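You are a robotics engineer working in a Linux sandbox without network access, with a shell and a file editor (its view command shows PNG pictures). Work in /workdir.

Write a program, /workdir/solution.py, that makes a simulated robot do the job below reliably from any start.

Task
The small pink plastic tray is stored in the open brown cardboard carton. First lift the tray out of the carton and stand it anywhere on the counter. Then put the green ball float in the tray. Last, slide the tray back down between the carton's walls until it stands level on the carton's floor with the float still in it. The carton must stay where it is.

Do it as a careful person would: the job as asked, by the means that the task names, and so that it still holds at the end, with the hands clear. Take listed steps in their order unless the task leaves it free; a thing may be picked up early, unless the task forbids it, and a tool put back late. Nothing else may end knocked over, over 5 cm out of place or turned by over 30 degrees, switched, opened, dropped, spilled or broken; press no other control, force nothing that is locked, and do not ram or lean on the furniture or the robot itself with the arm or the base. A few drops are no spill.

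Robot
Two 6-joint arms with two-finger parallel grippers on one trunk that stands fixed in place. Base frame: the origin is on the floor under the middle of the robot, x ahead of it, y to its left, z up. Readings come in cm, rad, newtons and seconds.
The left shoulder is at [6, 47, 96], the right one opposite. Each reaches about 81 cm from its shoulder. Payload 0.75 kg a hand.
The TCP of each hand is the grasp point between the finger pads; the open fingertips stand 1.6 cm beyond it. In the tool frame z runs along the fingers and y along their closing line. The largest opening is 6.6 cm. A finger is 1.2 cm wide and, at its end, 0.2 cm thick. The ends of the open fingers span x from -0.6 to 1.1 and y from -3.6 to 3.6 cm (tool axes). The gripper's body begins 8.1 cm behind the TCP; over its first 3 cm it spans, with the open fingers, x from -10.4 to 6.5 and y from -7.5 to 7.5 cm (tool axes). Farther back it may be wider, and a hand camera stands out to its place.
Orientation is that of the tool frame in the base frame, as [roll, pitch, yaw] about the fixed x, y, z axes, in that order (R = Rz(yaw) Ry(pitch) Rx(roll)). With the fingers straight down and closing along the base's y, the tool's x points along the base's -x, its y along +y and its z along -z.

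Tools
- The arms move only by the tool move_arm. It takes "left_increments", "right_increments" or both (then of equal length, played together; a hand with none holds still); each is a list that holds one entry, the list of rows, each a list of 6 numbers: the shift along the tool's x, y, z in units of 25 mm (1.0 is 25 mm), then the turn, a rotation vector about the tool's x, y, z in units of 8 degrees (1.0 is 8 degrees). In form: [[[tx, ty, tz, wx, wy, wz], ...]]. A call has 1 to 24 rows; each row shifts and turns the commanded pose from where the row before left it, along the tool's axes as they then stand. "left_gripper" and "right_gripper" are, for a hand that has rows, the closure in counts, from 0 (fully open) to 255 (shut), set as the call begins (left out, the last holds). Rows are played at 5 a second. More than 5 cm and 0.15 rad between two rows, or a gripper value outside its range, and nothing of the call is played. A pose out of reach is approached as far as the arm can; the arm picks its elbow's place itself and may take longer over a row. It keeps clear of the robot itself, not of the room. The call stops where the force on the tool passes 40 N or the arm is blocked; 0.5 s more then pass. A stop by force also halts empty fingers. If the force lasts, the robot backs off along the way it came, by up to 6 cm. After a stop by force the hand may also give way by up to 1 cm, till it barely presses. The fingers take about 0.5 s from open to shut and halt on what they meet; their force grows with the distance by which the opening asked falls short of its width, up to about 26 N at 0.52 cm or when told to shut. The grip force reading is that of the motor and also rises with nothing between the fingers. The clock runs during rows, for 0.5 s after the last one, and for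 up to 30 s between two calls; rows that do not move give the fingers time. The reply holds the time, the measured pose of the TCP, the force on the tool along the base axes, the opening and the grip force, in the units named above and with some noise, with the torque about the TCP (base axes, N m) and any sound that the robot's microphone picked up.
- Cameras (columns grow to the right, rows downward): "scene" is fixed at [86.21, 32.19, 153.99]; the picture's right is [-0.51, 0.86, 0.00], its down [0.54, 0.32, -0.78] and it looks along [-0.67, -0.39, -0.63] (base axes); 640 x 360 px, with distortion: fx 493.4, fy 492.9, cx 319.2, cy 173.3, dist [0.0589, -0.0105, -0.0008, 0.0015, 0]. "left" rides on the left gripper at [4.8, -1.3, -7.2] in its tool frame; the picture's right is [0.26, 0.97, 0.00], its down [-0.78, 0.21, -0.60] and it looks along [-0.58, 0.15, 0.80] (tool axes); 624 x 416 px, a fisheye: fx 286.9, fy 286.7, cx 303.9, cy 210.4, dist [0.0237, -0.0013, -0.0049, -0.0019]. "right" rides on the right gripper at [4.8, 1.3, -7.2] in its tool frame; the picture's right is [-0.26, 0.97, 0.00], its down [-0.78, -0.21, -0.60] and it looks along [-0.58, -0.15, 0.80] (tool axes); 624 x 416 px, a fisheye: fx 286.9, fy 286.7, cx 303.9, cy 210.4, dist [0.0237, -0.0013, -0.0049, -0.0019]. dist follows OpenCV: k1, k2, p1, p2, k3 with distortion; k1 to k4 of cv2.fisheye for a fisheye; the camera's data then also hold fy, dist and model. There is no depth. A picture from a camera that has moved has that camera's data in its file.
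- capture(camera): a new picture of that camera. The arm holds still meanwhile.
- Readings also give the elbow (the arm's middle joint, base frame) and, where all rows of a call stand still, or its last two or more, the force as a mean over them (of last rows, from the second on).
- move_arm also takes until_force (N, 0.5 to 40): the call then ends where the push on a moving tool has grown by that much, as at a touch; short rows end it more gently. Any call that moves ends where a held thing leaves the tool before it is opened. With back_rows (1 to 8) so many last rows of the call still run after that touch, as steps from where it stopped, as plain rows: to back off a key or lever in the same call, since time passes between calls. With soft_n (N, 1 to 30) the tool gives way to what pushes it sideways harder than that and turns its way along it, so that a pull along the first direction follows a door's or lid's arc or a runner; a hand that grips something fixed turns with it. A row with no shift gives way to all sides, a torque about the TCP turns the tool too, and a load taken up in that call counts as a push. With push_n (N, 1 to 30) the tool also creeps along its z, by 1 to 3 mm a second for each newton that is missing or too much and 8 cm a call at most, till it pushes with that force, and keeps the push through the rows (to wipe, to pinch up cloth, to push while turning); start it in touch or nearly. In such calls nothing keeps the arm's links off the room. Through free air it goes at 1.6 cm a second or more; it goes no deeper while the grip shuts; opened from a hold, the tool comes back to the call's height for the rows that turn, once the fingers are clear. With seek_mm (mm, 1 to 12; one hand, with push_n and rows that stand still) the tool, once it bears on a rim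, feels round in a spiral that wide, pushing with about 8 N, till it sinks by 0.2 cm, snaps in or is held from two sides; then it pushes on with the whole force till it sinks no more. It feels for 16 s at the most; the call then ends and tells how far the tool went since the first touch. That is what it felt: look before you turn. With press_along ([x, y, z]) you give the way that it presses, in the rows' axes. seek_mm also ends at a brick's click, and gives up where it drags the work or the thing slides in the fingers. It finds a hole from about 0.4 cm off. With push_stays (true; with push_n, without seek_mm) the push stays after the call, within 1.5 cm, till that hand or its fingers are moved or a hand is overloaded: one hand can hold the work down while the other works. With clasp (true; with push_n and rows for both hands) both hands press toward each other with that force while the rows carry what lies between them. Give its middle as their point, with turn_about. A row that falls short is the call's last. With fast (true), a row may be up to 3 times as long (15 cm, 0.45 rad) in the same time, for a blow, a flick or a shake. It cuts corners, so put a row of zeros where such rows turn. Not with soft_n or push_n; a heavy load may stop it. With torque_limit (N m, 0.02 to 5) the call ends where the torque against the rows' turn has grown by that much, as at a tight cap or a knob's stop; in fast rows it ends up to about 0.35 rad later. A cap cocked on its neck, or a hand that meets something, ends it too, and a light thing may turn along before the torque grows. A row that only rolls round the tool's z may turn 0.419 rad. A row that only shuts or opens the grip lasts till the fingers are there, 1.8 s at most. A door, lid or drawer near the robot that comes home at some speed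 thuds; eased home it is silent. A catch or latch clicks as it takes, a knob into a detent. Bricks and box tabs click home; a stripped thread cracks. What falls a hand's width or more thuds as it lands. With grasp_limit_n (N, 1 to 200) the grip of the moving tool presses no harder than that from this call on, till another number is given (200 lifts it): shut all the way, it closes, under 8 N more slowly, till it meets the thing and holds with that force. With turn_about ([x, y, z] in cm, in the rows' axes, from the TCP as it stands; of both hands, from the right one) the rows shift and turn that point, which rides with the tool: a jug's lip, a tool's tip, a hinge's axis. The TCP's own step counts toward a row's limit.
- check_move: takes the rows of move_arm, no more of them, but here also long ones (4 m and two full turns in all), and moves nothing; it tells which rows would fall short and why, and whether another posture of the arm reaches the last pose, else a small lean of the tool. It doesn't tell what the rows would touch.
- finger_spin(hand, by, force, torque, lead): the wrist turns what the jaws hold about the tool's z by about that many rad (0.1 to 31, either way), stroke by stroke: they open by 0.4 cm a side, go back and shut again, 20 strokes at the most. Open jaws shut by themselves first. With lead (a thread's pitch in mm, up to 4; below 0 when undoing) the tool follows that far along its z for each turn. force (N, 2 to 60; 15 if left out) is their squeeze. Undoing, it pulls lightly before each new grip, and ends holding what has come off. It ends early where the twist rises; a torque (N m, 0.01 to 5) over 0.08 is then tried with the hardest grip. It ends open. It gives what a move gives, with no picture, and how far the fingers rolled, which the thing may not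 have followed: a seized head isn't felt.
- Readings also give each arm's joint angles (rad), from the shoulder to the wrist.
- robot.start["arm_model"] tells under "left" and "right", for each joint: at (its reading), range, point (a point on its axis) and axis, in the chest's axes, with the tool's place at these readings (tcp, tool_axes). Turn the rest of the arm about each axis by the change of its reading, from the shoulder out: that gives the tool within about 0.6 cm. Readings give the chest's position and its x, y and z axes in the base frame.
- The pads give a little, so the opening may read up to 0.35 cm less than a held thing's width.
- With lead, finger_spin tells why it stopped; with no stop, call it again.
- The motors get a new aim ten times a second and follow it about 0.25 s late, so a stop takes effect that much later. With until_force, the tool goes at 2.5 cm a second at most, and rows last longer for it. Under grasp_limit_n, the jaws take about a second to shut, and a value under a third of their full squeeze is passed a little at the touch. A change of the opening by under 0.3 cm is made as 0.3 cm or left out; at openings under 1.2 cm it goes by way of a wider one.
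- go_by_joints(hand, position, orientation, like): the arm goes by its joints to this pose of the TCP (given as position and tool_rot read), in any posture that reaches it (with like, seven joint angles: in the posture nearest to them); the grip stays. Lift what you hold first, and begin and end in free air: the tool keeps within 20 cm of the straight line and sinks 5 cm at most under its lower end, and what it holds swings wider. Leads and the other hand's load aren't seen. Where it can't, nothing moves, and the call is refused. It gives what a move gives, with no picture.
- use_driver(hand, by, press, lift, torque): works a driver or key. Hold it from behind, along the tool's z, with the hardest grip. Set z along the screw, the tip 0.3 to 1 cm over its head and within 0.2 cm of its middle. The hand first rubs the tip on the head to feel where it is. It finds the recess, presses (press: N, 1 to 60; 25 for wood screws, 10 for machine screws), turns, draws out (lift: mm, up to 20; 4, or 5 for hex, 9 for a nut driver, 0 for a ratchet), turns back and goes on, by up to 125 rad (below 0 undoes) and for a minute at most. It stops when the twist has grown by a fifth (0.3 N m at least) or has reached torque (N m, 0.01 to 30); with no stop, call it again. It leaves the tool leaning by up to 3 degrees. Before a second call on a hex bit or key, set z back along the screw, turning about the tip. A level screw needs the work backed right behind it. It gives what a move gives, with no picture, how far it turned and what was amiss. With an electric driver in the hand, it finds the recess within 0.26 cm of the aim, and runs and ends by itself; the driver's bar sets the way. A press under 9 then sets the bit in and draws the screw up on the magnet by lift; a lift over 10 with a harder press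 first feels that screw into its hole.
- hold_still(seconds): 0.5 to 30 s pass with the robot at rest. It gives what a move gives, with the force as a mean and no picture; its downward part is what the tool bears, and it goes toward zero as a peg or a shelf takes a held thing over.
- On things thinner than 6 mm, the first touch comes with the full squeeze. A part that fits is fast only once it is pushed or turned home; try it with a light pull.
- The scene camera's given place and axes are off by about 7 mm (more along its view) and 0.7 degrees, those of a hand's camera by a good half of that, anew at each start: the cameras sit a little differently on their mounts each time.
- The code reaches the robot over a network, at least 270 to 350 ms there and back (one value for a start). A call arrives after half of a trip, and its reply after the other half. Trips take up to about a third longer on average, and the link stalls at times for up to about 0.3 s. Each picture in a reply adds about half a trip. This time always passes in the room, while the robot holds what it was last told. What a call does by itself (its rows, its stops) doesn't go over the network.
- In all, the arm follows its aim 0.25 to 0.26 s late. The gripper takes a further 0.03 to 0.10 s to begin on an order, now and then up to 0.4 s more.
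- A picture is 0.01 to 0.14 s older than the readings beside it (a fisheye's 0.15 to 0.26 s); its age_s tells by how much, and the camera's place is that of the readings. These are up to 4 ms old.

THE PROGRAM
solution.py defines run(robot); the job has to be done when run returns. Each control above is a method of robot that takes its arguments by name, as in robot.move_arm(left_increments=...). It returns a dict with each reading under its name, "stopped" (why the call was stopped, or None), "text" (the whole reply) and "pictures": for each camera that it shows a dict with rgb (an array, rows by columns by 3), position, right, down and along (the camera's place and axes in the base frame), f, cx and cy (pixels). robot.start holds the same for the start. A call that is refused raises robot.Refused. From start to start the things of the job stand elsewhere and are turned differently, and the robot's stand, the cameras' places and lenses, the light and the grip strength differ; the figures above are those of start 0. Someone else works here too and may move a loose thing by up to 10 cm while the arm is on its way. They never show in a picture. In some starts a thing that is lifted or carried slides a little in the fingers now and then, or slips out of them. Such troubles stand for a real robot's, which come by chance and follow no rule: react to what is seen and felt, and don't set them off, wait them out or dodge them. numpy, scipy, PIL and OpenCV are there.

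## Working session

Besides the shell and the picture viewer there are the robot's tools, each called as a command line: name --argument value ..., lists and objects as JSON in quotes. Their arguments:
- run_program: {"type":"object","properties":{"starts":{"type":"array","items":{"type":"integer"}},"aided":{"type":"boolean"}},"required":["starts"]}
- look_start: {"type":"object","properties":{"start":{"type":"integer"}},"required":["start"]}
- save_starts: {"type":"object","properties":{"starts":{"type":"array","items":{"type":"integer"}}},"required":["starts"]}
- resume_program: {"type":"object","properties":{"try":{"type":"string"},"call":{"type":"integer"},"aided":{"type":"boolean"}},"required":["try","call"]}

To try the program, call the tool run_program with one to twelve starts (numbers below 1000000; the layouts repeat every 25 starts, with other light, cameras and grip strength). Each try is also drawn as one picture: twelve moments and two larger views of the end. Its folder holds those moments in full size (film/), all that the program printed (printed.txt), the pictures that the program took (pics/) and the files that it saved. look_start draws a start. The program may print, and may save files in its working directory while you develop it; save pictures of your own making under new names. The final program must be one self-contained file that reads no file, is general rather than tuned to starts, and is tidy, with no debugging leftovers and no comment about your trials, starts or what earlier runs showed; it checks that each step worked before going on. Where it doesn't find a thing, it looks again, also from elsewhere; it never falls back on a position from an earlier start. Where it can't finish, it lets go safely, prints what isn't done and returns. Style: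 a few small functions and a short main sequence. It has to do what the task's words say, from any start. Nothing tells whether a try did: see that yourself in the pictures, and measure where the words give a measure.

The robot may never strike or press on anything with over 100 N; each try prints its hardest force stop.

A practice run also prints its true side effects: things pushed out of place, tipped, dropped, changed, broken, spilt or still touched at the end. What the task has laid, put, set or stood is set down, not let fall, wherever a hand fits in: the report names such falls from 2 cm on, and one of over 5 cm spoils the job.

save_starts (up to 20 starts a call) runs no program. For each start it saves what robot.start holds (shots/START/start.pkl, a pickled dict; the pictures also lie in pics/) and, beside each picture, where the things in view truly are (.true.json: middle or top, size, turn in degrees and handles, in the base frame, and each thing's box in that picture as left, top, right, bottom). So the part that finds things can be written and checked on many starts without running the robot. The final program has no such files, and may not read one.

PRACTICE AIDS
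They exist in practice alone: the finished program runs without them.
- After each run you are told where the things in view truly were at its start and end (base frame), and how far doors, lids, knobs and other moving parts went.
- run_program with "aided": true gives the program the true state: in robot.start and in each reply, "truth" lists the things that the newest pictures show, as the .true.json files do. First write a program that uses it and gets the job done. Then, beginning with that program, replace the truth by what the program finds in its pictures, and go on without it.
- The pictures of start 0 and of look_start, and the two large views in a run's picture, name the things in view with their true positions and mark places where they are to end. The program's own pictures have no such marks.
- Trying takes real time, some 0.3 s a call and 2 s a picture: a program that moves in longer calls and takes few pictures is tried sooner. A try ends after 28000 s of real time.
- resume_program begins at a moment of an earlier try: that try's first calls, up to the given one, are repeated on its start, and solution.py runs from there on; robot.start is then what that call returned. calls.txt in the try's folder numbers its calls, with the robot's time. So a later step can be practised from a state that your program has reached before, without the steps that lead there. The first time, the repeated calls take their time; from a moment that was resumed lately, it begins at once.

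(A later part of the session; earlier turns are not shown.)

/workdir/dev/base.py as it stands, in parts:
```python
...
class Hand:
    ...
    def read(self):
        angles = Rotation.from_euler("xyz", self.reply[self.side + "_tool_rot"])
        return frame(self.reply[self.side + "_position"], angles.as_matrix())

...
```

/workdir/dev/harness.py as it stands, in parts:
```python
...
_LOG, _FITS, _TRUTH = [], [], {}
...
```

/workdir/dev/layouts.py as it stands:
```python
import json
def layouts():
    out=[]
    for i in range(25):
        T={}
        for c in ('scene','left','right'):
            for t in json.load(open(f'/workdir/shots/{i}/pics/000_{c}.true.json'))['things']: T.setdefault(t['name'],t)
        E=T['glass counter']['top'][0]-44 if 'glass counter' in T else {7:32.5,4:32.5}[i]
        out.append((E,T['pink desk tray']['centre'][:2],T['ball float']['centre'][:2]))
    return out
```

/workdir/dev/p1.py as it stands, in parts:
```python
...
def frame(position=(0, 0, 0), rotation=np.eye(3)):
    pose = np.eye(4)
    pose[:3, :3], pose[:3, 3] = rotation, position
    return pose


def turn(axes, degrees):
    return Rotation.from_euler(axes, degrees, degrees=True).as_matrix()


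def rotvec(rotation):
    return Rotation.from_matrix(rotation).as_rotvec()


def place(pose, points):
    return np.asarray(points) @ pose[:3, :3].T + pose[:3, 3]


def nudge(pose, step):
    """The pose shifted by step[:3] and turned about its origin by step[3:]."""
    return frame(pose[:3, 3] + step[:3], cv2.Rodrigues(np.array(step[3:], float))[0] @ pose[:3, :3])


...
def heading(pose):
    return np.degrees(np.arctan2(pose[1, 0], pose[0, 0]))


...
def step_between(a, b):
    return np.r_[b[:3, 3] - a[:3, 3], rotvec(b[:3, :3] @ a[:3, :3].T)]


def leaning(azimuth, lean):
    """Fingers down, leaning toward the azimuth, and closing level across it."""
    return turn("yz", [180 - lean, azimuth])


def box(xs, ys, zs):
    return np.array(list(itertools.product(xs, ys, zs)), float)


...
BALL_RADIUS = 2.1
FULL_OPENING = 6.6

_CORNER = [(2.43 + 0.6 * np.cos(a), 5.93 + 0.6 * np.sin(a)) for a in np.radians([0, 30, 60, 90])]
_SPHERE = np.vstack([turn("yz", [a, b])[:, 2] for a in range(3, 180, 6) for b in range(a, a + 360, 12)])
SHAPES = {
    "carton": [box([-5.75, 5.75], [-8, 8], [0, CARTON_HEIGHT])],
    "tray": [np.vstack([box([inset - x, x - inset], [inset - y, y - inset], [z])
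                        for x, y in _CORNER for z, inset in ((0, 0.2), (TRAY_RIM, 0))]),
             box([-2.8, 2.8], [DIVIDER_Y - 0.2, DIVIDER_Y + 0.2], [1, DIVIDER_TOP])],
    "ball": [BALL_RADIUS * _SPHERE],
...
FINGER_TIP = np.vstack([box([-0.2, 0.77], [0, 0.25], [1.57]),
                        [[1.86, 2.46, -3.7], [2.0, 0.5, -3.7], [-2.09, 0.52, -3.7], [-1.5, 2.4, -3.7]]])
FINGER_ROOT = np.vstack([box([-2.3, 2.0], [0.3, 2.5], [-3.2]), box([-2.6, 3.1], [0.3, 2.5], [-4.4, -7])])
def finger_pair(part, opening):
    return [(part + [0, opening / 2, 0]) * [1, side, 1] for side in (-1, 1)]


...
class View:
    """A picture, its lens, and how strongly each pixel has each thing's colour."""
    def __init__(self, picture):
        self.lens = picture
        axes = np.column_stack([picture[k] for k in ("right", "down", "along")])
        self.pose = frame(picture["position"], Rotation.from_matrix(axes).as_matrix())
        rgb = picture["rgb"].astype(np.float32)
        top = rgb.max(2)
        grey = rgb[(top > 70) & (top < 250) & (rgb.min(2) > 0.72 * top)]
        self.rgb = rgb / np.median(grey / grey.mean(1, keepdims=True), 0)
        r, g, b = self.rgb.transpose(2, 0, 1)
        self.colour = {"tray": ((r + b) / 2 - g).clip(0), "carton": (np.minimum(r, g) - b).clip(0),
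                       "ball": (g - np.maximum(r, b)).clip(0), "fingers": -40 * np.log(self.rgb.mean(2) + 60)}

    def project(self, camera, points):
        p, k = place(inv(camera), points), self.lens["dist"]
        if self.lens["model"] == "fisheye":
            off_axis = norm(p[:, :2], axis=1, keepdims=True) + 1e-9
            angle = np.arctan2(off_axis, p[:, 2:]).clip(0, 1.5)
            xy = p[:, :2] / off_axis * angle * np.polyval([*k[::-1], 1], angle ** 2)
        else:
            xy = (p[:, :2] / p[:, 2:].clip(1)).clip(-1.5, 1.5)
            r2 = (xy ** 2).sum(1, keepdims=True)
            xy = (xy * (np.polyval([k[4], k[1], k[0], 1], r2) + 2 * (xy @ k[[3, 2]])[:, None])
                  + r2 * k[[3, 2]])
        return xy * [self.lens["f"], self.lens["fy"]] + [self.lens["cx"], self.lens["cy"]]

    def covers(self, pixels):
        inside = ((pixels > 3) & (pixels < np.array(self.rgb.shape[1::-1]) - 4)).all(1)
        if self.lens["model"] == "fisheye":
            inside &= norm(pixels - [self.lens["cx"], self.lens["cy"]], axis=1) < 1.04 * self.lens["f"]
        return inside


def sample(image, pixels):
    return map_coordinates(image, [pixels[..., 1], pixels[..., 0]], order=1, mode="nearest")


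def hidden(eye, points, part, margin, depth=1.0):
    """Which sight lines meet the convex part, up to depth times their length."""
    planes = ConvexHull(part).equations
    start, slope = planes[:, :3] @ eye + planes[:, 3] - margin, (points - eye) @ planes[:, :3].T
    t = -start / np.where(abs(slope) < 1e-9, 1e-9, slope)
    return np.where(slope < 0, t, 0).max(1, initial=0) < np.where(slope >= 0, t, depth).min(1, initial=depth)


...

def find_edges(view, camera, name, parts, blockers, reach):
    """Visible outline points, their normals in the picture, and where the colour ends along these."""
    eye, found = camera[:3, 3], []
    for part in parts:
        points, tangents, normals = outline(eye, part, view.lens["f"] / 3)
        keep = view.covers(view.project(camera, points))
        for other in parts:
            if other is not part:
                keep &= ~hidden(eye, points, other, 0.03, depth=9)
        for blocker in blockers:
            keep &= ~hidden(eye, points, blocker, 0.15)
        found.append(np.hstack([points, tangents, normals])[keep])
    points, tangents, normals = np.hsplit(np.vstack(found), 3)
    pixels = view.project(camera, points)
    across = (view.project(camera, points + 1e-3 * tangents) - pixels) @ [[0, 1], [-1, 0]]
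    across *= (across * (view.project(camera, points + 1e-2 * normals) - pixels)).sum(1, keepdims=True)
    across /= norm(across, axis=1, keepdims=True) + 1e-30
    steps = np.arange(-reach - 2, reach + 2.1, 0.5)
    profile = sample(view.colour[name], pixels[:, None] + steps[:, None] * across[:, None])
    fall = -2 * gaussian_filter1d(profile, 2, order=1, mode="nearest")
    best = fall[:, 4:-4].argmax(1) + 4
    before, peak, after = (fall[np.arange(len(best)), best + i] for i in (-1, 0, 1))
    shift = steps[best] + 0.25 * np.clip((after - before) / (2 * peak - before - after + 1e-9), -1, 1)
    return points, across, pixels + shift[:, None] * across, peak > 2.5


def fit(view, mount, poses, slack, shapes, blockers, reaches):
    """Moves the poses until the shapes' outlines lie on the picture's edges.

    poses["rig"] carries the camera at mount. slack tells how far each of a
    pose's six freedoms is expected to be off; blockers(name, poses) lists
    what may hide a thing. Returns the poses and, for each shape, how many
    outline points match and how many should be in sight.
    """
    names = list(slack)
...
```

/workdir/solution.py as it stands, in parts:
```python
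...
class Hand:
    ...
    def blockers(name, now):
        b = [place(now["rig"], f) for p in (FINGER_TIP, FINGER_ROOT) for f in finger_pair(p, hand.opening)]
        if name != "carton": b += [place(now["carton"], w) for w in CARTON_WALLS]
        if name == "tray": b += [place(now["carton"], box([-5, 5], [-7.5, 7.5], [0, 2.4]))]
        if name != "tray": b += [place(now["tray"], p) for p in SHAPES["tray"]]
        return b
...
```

View /tmp/a.png

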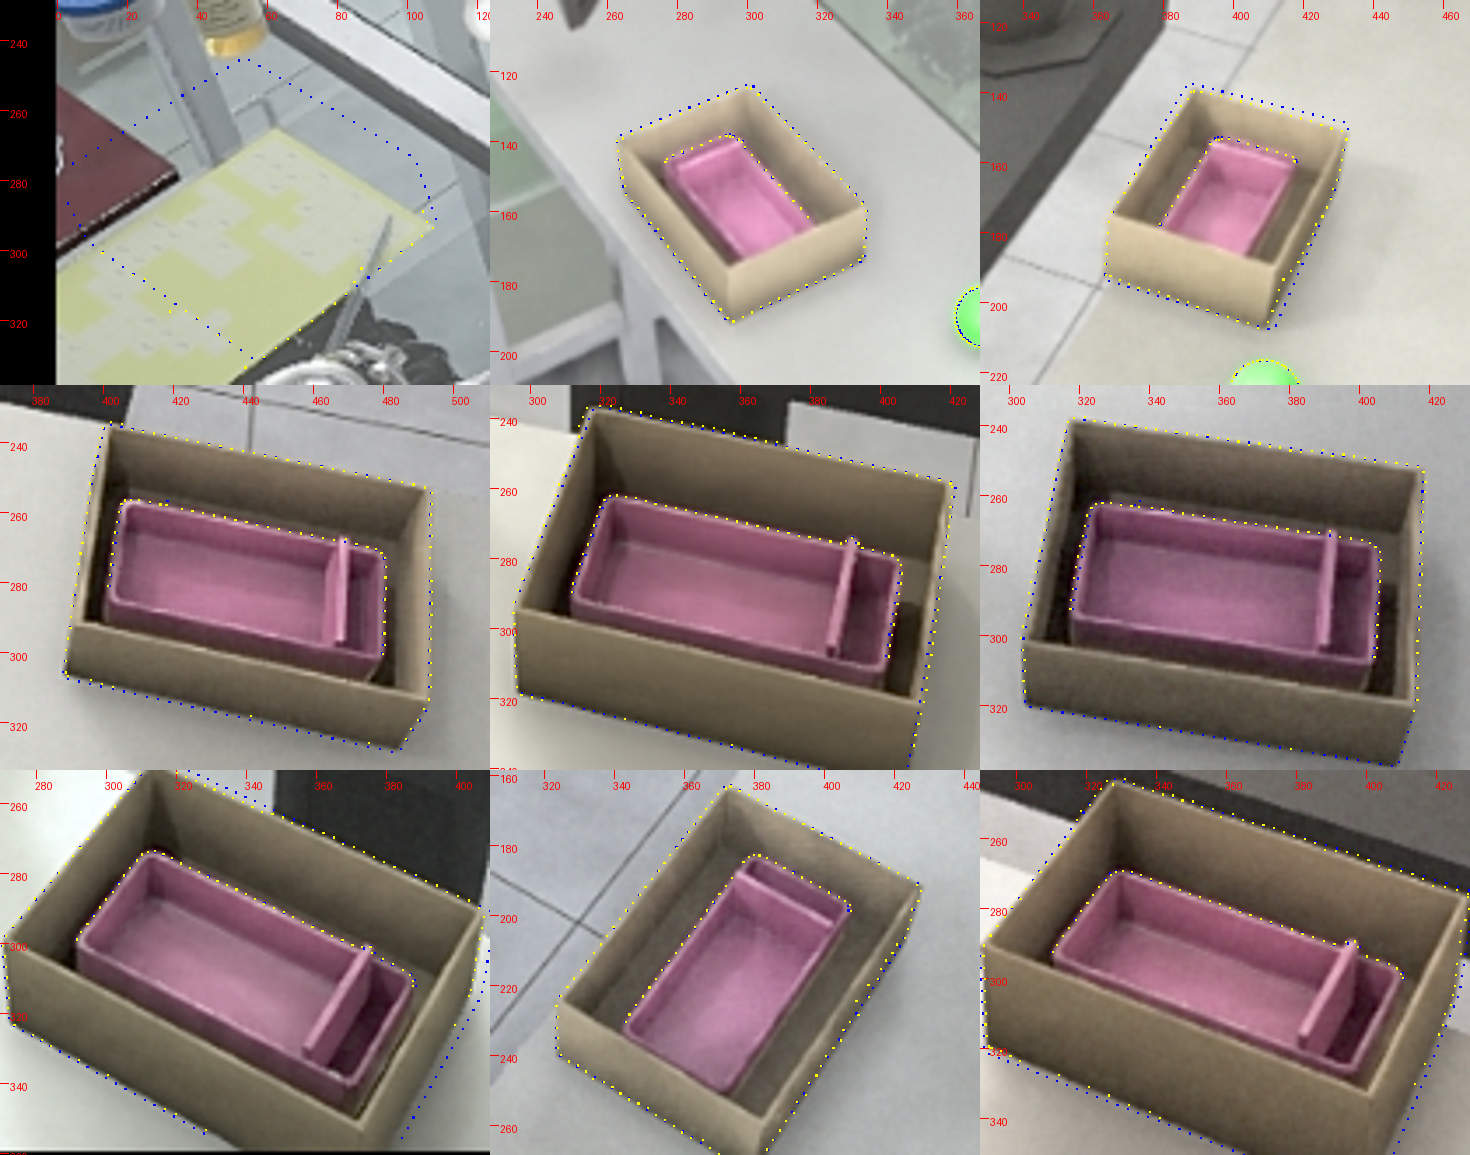

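```bash
cd /workdir/dev; cat > t_chan.py <<'E'
import sys,pickle,json,time
exec(open('p1.py').read()); COLOUR_SHARE={"carton":.1,"tray":.15,"ball":.25}; exec(open('p2.py').read())
from layouts import layouts
np.set_printoptions(precision=2,suppress=True,linewidth=220)
LY=layouts(); F=pickle.load(open('scenefits.pkl','rb'))
V=[View(pickle.load(open(f'../shots/{i}/start.pkl','rb'))['pictures']['scene']) for i in range(30)]
ch={'old':lambda r,g,b:(np.minimum(r,g)-b).clip(0),
 'log':lambda r,g,b:(80*np.log((np.minimum(r,g)+20)/(b+20))).clip(0),
 'log2':lambda r,g,b:(60*np.log((np.minimum(r,1.3*g)+20)/(b+20))).clip(0),
 'lin':lambda r,g,b:(np.minimum(r,g)-1.15*b).clip(-10),
 'lin2':lambda r,g,b:(np.minimum(r,1.3*g)-1.25*b).clip(-12),
 'lin3':lambda r,g,b:(np.minimum(r,1.3*g)-1.15*b).clip(-8),
 'lin4':lambda r,g,b:(np.minimum(r,1.3*g)-1.2*b).clip(-20,20),
 }
for k,f in ch.items():
    R=[]
    for i,v in enumerate(V):
        v.colour['carton']=f(*v.rgb.transpose(2,0,1)); E,c,b=LY[i%25]
        off=F[i]['ball'][:2,3]-b
        p,seen=fit(v,np.eye(4),{'rig':v.pose,'carton':frame([*(c+off+[1,-1]),92],turn('z',12))},{'carton':[2,2,0,0,0,.3]},{'carton':SHAPES['carton']},lambda *_:[],(16,12,8,5,3,3))
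        R.append([seen['carton'][0]/seen['carton'][1],*(p['carton'][:2,3]-c-off),heading(p['carton'])])
    R=np.array(R); print(k,'frac',np.sort(R[:,0])[[0,1,2,5,15]],'mean',R[:,1:].mean(0),'sd',R[:,1:].std(0),'max',abs(R[:,1:]).max(0))
E
python t_chan.py
```

```text
old frac [0.03 0.4  0.44 0.54 0.69] mean [ 0.2  -0.    0.39] sd [0.22 0.17 1.42] max [0.73 0.33 6.28]
log frac [0.4  0.42 0.43 0.53 0.75] mean [ 0.04 -0.03  0.15] sd [0.15 0.19 1.04] max [0.32 0.61 3.28]
log2 frac [0.42 0.48 0.5  0.55 0.79] mean [ 0.03 -0.05  0.08] sd [0.14 0.21 1.05] max [0.3  0.6  3.32]
lin frac [0.35 0.45 0.46 0.51 0.67] mean [ 0.06 -0.03  0.14] sd [0.14 0.2  1.38] max [0.32 0.54 4.06]
lin2 frac [0.48 0.48 0.49 0.5  0.66] mean [0.03 0.02 0.18] sd [0.14 0.23 1.27] max [0.31 0.6  4.19]
lin3 frac [0.47 0.47 0.49 0.5  0.78] mean [ 0.05 -0.03  0.21] sd [0.13 0.22 1.09] max [0.3  0.6  3.85]
lin4 frac [0.47 0.49 0.51 0.57 0.82] mean [ 0.08 -0.05  0.15] sd [0.13 0.21 0.98] max [0.32 0.59 3.52]
```

```bash
cd /workdir/dev; sed -i "s/{'carton':\[2,2,0,0,0,.3\]}/{'carton':[2,2,0,0,0,.3],'rig':[1,1,1,.01,.01,.01]}/; s/\*(p\['carton'\]\[:2,3\]-c-off),/*(p['carton'][:2,3]-c),(p['rig']-v.pose)[:3,3]@v.pose[:3,2],/" t_chan.py; python t_chan.py
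```

```text
old frac [0.03 0.58 0.65 0.69 0.74] mean [ 0.08 -0.18 -0.67  0.36] sd [0.92 0.61 0.49 1.62] max [1.57 1.69 1.89 8.66]
log frac [0.47 0.74 0.77 0.91 0.99] mean [-0.2  -0.16 -0.95  0.06] sd [0.96 0.8  0.44 0.46] max [1.84 1.9  2.31 1.04]
log2 frac [0.75 0.82 0.84 0.95 1.  ] mean [-0.2  -0.17 -0.95  0.07] sd [0.98 0.81 0.44 0.45] max [1.92 1.84 2.32 1.01]
lin frac [0.73 0.81 0.82 0.91 1.  ] mean [-0.37  0.07 -1.17  0.03] sd [1.01 0.85 0.46 0.51] max [2.13 1.93 2.36 1.27]
lin2 frac [0.85 0.91 0.92 0.96 1.  ] mean [-0.49  0.16 -1.34  0.05] sd [1.06 0.94 0.45 0.52] max [2.3  2.36 2.45 1.32]
lin3 frac [0.83 0.88 0.89 0.94 1.  ] mean [-0.34  0.01 -1.1   0.06] sd [1.   0.82 0.46 0.49] max [2.08 1.78 2.34 1.25]
lin4 frac [0.87 0.88 0.89 0.94 1.  ] mean [-0.27 -0.11 -0.94  0.02] sd [0.95 0.75 0.46 0.49] max [1.97 1.73 2.22 1.21]
```

```bash
cd /workdir/dev; python - <<'E'
s=open('p1.py').read()
old=s[s.index("        self.colour = {"):s.index("    def project(")]
new='''        pink, green = ((r + b) / 2 - g).clip(0), (g - np.maximum(r, b)).clip(0)
        brown = 60 * np.log((np.minimum(r, 1.3 * g) + 20) / (b + 20)).clip(0)
        self.colour = {"tray": pink, "ball": green, "carton": brown, "fingers": -40 * np.log(self.rgb.mean(2) + 60)}
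        self.patches = {"tray": pink > 0.15 * (top + 20), "ball": green > 0.25 * (top + 20)}
        self.patches["carton"] = self.patches["tray"] | (brown > 12)

'''
s=s.replace(old,new); open('p1.py','w').write(s)
E
cat > t_edge.py <<'E'
import sys,pickle,json,time
exec(open('p1.py').read())
from layouts import layouts
np.set_printoptions(precision=1,suppress=True,linewidth=250)
LY=layouts(); F=pickle.load(open('scenefits.pkl','rb'))
def counter_edge(view, camera, carton):
    depths, scores = np.arange(-1, -26, -0.2), []
    lines = [frame(carton[:3, 3], turn("z", angle)) for angle in np.arange(-10, 10.1, .5)]
    image=np.log(view.rgb+20)
    for line in lines:
        points = place(line, box(depths, np.arange(-35, 26), [0]))
        pixels = view.project(camera, points)
        clear = (view.covers(pixels) & ~hidden(camera[:3, 3], points, place(carton, SHAPES["carton"][0]), 1)).reshape(len(depths), -1)
        rgb = np.stack([sample(image[..., c], pixels) for c in range(3)], -1).reshape(len(depths), -1, 3)
        change = abs(gaussian_filter1d(rgb, 1, axis=0, order=1)).max(2)
        scores.append([np.quantile(c[k],.4) if k.sum()>10 else 1 for c,k in zip(change,clear)])
    return np.array(scores), depths
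for i in range(30):
    v=View(pickle.load(open(f'../shots/{i}/start.pkl','rb'))['pictures']['scene']); E,c,b=LY[i%25]; off=F[i]['ball'][:2,3]-b; t=time.time()
    p,seen=fit(v,np.eye(4),{'rig':v.pose,'carton':frame([*(c+off+[1,-1]),92],turn('z',12))},{'carton':[2,2,0,0,0,.3],'rig':[1,1,1,.01,.01,.01]},{'carton':SHAPES['carton']},lambda *_:[],(16,12,8,5,3,3))
    S,d=counter_edge(v,p['rig'],p['carton']); m=S.max(0); true=E-c[0]; near=abs(d-true)<.8; k=np.argmax(m*near)
    inner=m[d>true+1.2]
    print(i,'true %.1f got %.1f ang %.1f (carton %.1f) score %.0f inner max %.0f med %.0f'%(true,d[k],S[:,k].argmax()/2-10,heading(p['carton']),1e3*m[k],1e3*inner.max(),1e3*np.median(inner)), 1e3*m[k-6:k+8],round(time.time()-t,1))
E
python t_edge.py
```

```text
0 true -8.4 got -8.6 ang -1.0 (carton 0.2) score 40 inner max 8 med 6 [ 6.5  7.9 15.3 10.6 10.  20.2 39.6 39.  18.9 12.3  8.2  8.3  7.4  8.3] 0.4
1 true -18.4 got -19.2 ang -1.5 (carton -0.5) score 242 inner max 8 med 6 [  9.6  11.9  13.   48.2  98.8 137.1 242.  298.5 467.2 405.5 126.2  45.6  32.4  31.7] 0.4
2 true -17.4 got -18.2 ang 0.0 (carton 0.1) score 363 inner max 8 med 5 [  8.6   8.9  12.6  29.5 109.5 246.7 362.7 378.7 276.9 121.  101.6  73.7  60.6  71.1] 0.4
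3 true -17.8 got -18.4 ang 0.0 (carton -0.4) score 30 inner max 6 med 4 [  6.5   6.5   7.4   7.9  12.4  20.9  30.2  25.2  23.2  20.7  26.2  24.2  25.1 163.5] 0.4
4 true -7.6 got -8.4 ang -0.5 (carton -0.3) score 54 inner max 8 med 4 [13.5 12.9 13.  13.4 22.3 47.9 53.8 32.7 44.  40.7 49.1 60.  44.5 22.3] 0.4
5 true -5.4 got -6.0 ang -0.5 (carton -0.5) score 70 inner max 5 med 4 [ 6.2  8.  16.  43.5 66.2 58.4 70.5 50.6 38.6 40.1 42.3 21.8 10.8  8.1] 0.4
6 true -8.4 got -9.2 ang -0.5 (carton -0.4) score 40 inner max 4 med 3 [ 7.1  9.  10.6 11.  29.4 37.5 39.8 28.3 13.7 10.7 10.  11.1 10.6  8.9] 0.4
7 true -9.6 got -10.2 ang 1.0 (carton 0.7) score 42 inner max 9 med 4 [ 17.2  16.4  14.7  17.3  32.3  41.1  41.9  34.8  37.3  50.2  73.2  74.8 121.8 400.7] 0.4
8 true -6.6 got -7.0 ang -0.5 (carton 0.2) score 25 inner max 6 med 5 [ 8.1  7.6 13.1 18.  21.9 23.9 25.1 24.8 22.7 24.8 17.3 14.4 12.1 10.2] 0.5
9 true -4.5 got -5.2 ang 0.5 (carton 1.0) score 36 inner max 7 med 5 [25.5 25.3 26.4 27.4 29.3 30.3 35.6 50.5 52.3 58.3 65.  56.2 43.7 44.7] 0.6
10 true -11.4 got -12.2 ang 0.5 (carton 0.1) score 104 inner max 135 med 67 [ 14.6  15.6  20.1  34.3  48.3  69.  104.3  84.4  60.8  91.   71.   56.8  38.7  24.8] 0.4
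11 true -7.0 got -7.4 ang -0.5 (carton -0.6) score 96 inner max 15 med 6 [13.9 15.5 15.4 27.3 46.3 69.8 95.8 91.5 66.2 38.5 48.7 69.3 66.6 53.4] 0.4
12 true -9.4 got -10.0 ang 0.0 (carton 0.1) score 49 inner max 5 med 3 [ 4.6  7.7 20.4 24.5 25.1 46.1 49.  30.2 22.9 22.4 19.1 11.6  8.3  8.2] 0.4
13 true -11.5 got -12.2 ang 0.5 (carton -0.1) score 46 inner max 6 med 4 [ 4.8  5.2  6.1  6.8 15.2 43.1 46.2 31.3 11.   7.2  5.9  6.6  5.8  6.2] 0.4
14 true -3.7 got -4.2 ang 0.0 (carton 0.1) score 511 inner max 15 med 13 [ 15.   11.4  11.5  31.7 176.9 424.4 510.7 323.   80.3  77.2  48.   38.5  34.4  30.3] 0.4
15 true -4.7 got -4.8 ang 1.0 (carton 0.7) score 14 inner max 8 med 6 [ 8.1  8.6  8.5 10.5 11.9 13.3 13.9 13.4 12.4 12.1 15.3 21.9 23.4 31.2] 0.4
16 true -4.0 got -4.4 ang -0.5 (carton -0.1) score 78 inner max 8 med 7 [10.  12.8 30.1 25.6 46.3 64.5 78.2 62.1 55.6 52.4 45.6 35.7 31.3 22.5] 0.4
17 true -10.5 got -11.2 ang 0.5 (carton 0.3) score 30 inner max 6 med 3 [ 10.5  13.3  13.   11.3  10.1  16.1  29.5  20.4  13.9  25.5  43.9  44.7  51.8 173.3] 0.4
18 true -17.0 got -17.8 ang -0.5 (carton 0.0) score 392 inner max 3 med 1 [  2.7   3.6   4.9   9.4  56.6 198.2 392.1 466.5 357.3 134.6  41.8  24.   17.6  16.4] 0.4
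19 true -8.9 got -9.4 ang -0.5 (carton -0.4) score 91 inner max 5 med 4 [ 7.1  9.7 18.5 50.9 72.1 87.3 91.  84.4 69.4 57.8 50.7 27.5 16.  14.5] 0.4
20 true -3.6 got -3.6 ang 0.5 (carton 0.9) score 29 inner max 10 med 9 [10.1 12.2 13.3 15.2 14.3 19.5 28.7 24.4 13.1 12.9 12.3 12.9 16.4 20.5] 0.4
21 true -18.4 got -19.2 ang -0.5 (carton -0.2) score 518 inner max 5 med 3 [  5.9   6.5   5.6  19.4 125.9 375.1 517.8 428.1 178.2  36.3  42.7  42.2  32.5  30.9] 0.4
22 true -7.4 got -8.0 ang 0.5 (carton 0.4) score 30 inner max 6 med 4 [ 7.7 13.6 15.  20.  21.3 27.9 30.  21.7 22.6 21.7 19.9 13.8 11.2 11.8] 0.4
23 true -5.8 got -5.8 ang 0.0 (carton -0.2) score 33 inner max 15 med 7 [ 18.4  26.6  18.8  24.9  23.6  27.4  32.8  28.   26.6  26.4  75.9 116.5  62.2  41.7] 0.4
24 true -11.3 got -12.0 ang 0.0 (carton -0.3) score 24 inner max 5 med 4 [ 5.3  5.2  8.3 11.8 16.6 21.6 23.5 18.3 11.7  6.2  5.4  5.4  5.2  5.4] 0.4
25 true -8.4 got -9.0 ang 0.5 (carton 0.4) score 28 inner max 5 med 3 [ 5.2  7.2  9.8 12.8 11.1 26.6 27.8 17.  11.4 12.4 10.1  7.4  7.6  6.4] 0.4
26 true -18.4 got -19.2 ang -0.5 (carton -0.5) score 445 inner max 7 med 4 [  5.8   6.    6.9   7.6  50.2 208.3 445.2 465.4 234.   50.6  27.3  20.2  22.3  19.1] 0.4
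27 true -17.4 got -18.2 ang 0.5 (carton 0.6) score 41 inner max 7 med 6 [ 7.5  8.9  9.4  9.3 11.5 30.2 40.9 33.  20.1 16.5 20.3 24.6 35.8 27.5] 0.4
28 true -17.8 got -18.4 ang 0.0 (carton 0.0) score 48 inner max 6 med 4 [ 5.5  6.3  5.6  6.2 12.  36.1 48.  32.8 15.  10.4  9.1  8.6  9.3  7.5] 0.4
29 true -7.6 got -8.2 ang 1.0 (carton 0.9) score 42 inner max 10 med 5 [  9.9  11.4  11.7  15.8  22.   34.4  42.   25.6  21.5  14.2  18.7  47.2 106.8  69.4] 0.4
```

```bash
cd /workdir/dev; cat > p3.py <<'E'

# -------------------------------------------------------- cameras and arms

class Trouble(Exception):
    """A step did not come out as it should."""


class Eye:
    """A camera, and what its pictures have told about the error of its readings."""

    def __init__(self, robot, name):
        self.robot, self.name, self.load = robot, name, {}
        self.mount = self.read_mount = np.eye(4)
        self.offset, self.twist = np.zeros(3), np.eye(3)
        self.slack = [1] * 3 + [0.01] * 3

    @property
    def pose(self):
        return frame(self.read[:3, 3] + self.offset, self.read[:3, :3] @ self.twist)

    def learn(self, pose):
        self.offset, self.twist = pose[:3, 3] - self.read[:3, 3], self.read[:3, :3].T @ pose[:3, :3]

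    def capture(self):
        view = View(self.robot.capture(camera=self.name)["pictures"][self.name])
        self.read = view.pose @ inv(self.read_mount)
        return view

    def fingers(self):
        return []


class Hand(Eye):
    """An arm with its camera. load holds the poses, in the tool frame, of what it carries."""

    def __init__(self, robot, name):
        super().__init__(robot, name)
        self.note(robot.start)
        self.command, self.play = self.read, np.zeros(7)
        self.mount = self.read_mount = inv(self.read) @ View(robot.start["pictures"][name]).pose
        self.slack = [0.7] * 3 + [0.05] * 3
        self.arm = {key: np.array(value) for key, value in robot.start["arm_model"][name].items()}
        shoulder, elbow, wrist = self.arm["point"][[1, 3, 5]]
        self.shoulder = shoulder + robot.start["chest position"]
        self.span, self.length = norm(elbow - shoulder) + norm(wrist - elbow), norm(self.arm["tcp"] - wrist)
        self.home = frame(self.shoulder * [1, 0.65, 1] + [26, 0, 16], leaning(0, 0))

    def note(self, reply):
        angles = Rotation.from_euler("xyz", reply[self.name + "_tool_rot"])
        self.read = frame(reply[self.name + "_position"], angles.as_matrix())
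        self.opening, self.joints = reply[self.name + "_grip_width"], np.array(reply[self.name + "_joint angles"])

    def fingers(self):
        return finger_pair(FINGER_TIP, self.opening) + finger_pair(FINGER_ROOT, self.opening)

    def calibrate(self):
        """Finds the camera's true place on the hand from the fingers' outlines."""
        poses, matched, expected = fit(self.capture(), np.eye(4), {"rig": self.mount, "fingers": np.eye(4)},
                                       {"rig": [0.4] * 3 + [0.007] * 3}, "fingers", self.fingers()[:2],
                                       lambda _: self.fingers()[2:], (35, 20, 10, 5, 3, 3))
        self.mount = poses["rig"]
        return matched / expected

    def spare(self, poses):
        """How much farther the arm could stretch at these poses."""
        wrists = poses[..., :3, 3] - self.offset - self.length * poses[..., :3, :3] @ self.twist[2]
        return self.span - norm(wrists - self.shoulder, axis=-1)

    def within_reach(self, pose):
        """The pose, leaned away from the shoulder as far as it takes to get there."""
        axis = np.cross(pose[:3, 2], pose[:3, 3] - self.shoulder)
        for _ in range(70):
            if self.spare(pose) < 0.4:
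                pose = nudge(pose, np.r_[0, 0, 0, 0.01 * axis / norm(axis)])
        return pose

    def jacobian(self, joints):
        pose, hinges = np.eye(4), []
        for axis, point, angle in zip(self.arm["axis"], self.arm["point"], joints - self.arm["at"]):
            hinges.append((pose[:3, :3] @ axis, place(pose, point)))
            pose = pose @ nudge(frame(point), np.r_[0, 0, 0, axis * angle]) @ frame(-point)
        return np.array([np.r_[np.cross(axis, place(pose, self.arm["tcp"]) - point), axis] for axis, point in hinges]).T

    def send(self, rows, **options):
        reply = self.robot.move_arm(**{self.name + "_increments": [rows]}, **options)
        self.note(reply)
        if reply["stopped"]:
            self.command = self.read
            raise Trouble(f"the {self.name} hand was stopped: {reply['stopped']}")

    def grip(self, opening, **options):
        counts = round(255 * (1 - opening / FULL_OPENING))
        self.send([[0] * 6] * 4, **{self.name + "_gripper": counts}, **options)

    def move(self, goal, pace=2.0):
        """A straight move, with each joint's command leading by what its friction holds back."""
        step = step_between(self.pose, self.within_reach(goal))
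        count = int(np.clip(np.ceil(max(norm(step[:3]) / pace, norm(step[3:]) / 0.08)), 2, 24))
        joints, path, weight = self.joints, [self.command], np.array([1, 1, 1, 20, 20, 20])
        lead = self.jacobian(joints) @ self.play
        for i in range(1, count + 1):
            jacobian = self.jacobian(joints)
            weighted = jacobian.T * weight ** 2
            turns = np.linalg.solve(weighted @ jacobian + 0.5 * np.eye(7), weighted @ step / count)
            joints = joints + turns
            self.play = (self.play + (10 * turns).clip(-JOINT_PLAY, JOINT_PLAY)).clip(-JOINT_PLAY, JOINT_PLAY)
            path.append(nudge(path[0], step * i / count + jacobian @ self.play - lead))
        self.command = path[-1]
        legs = [inv(a) @ b for a, b in zip(path, path[1:])]
        self.send([[*(leg[:3, 3] / 2.5), *(np.degrees(rotvec(leg[:3, :3])) / 8)] for leg in legs])
E
python - <<'E'
s=open('/workdir/dev/p1.py').read()
i=s.index("def fit(")
s=s[:i]+'''def fit(view, mount, poses, slack, name, parts, blockers, reaches):
    """Moves the poses until a shape's outline lies on the picture's edges.

    poses["rig"] carries the camera at mount. slack tells how far each of a
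    pose's six freedoms may be off, and blockers(poses) what can hide the shape.
    Returns the poses, and how many outline points match and should be in sight.
    """
    spread = np.concatenate(list(slack.values()))

    def posed(x):
        return {**poses, **{key: nudge(poses[key], step) for key, step in zip(slack, (x * spread).reshape(-1, 6))}}

    def misses(x):
        now = posed(x)
        return ((view.project(now["rig"] @ mount, place(now[name], points)) - edges) * across).sum(1)

    x = np.zeros(len(spread))
    for reach in reaches:
        now = posed(x)
        points, across, edges, strong = find_edges(view, now["rig"] @ mount, view.colour[name],
                                                   [place(now[name], part) for part in parts], blockers(now), reach)
        points = place(inv(now[name]), points)
        miss, step = misses(x), np.zeros(len(x))
        slope = np.array([misses(x + 1e-3 * e) - miss for e in np.eye(len(x))]).T / 1e-3
        for scale in reach * np.array([1, 0.5, 0.25, 0.25]):
            weighted = slope.T * strong / (1 + ((miss + slope @ step) / scale) ** 2) ** 2 / max(1, reach / 5) ** 2
            step = -np.linalg.solve(weighted @ slope + np.eye(len(x)), weighted @ miss + x)
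        x += step
    return posed(x), int((strong & (abs(misses(x)) < 1.5)).sum()), len(points)
'''
s=s.replace("def find_edges(view, camera, name, parts, blockers, reach):","def find_edges(view, camera, colour, parts, blockers, reach):").replace("sample(view.colour[name], pixels[:, None]","sample(colour, pixels[:, None]")
s=s.replace("FULL_OPENING = 6.6\n","FULL_OPENING = 6.6\nJOINT_PLAY = np.radians([0.15, 1.05, 0, 0.5, 0.3, 0.3, 0.3])\n")
open('/workdir/dev/p1.py','w').write(s)
E
cat > exp2.py <<'E'

def run(robot):
    L, R = Hand(robot, "left"), Hand(robot, "right")
    def mv(h, g, pace=2.0, tag=''):
        h.move(g, pace); e = step_between(h.within_reach(g), h.pose); print('  ', h.name, tag, 'err', e[:3], np.degrees(e[3:]).round(1), 'spare %.1f' % h.spare(h.pose), 'elbow %.2f' % h.joints[3])
    for h in (R, L):
        mv(h, h.home); print(h.name, h.calibrate(), h.mount[:3, 3] - h.read_mount[:3, 3])
    robot.capture(camera="scene")
    c = np.array(_TRUTH["carton"]["centre"])
    mv(L, frame([31, c[1] + 2, 110], leaning(0, 0))); L.capture()
    if int(c[0] * 10) % 3 == 0:
        P = frame([46, 16, 104], leaning(0, 30))
        for d in ([0,0,0],[0,0,-2],[0,0,2],[0,0,5],[0,-4,5],[0,-10,5],[-2,-16,5],[-2,-16,0],[-2,-16,-2],[-2.5,-15.6,-2],[-2,-16,-2],[-2,-16,0],[-2,-16,5],[0,-8,5],[0,0,5],[0,0,0],[0,.5,0],[.5,0,0],[0,0,-.4],[0,0,0]):
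            mv(L, frame(d) @ P, tag=d)
E
cat p1.py p3.py exp2.py harness.py > ../solution.py
```

```text
(no output)
```

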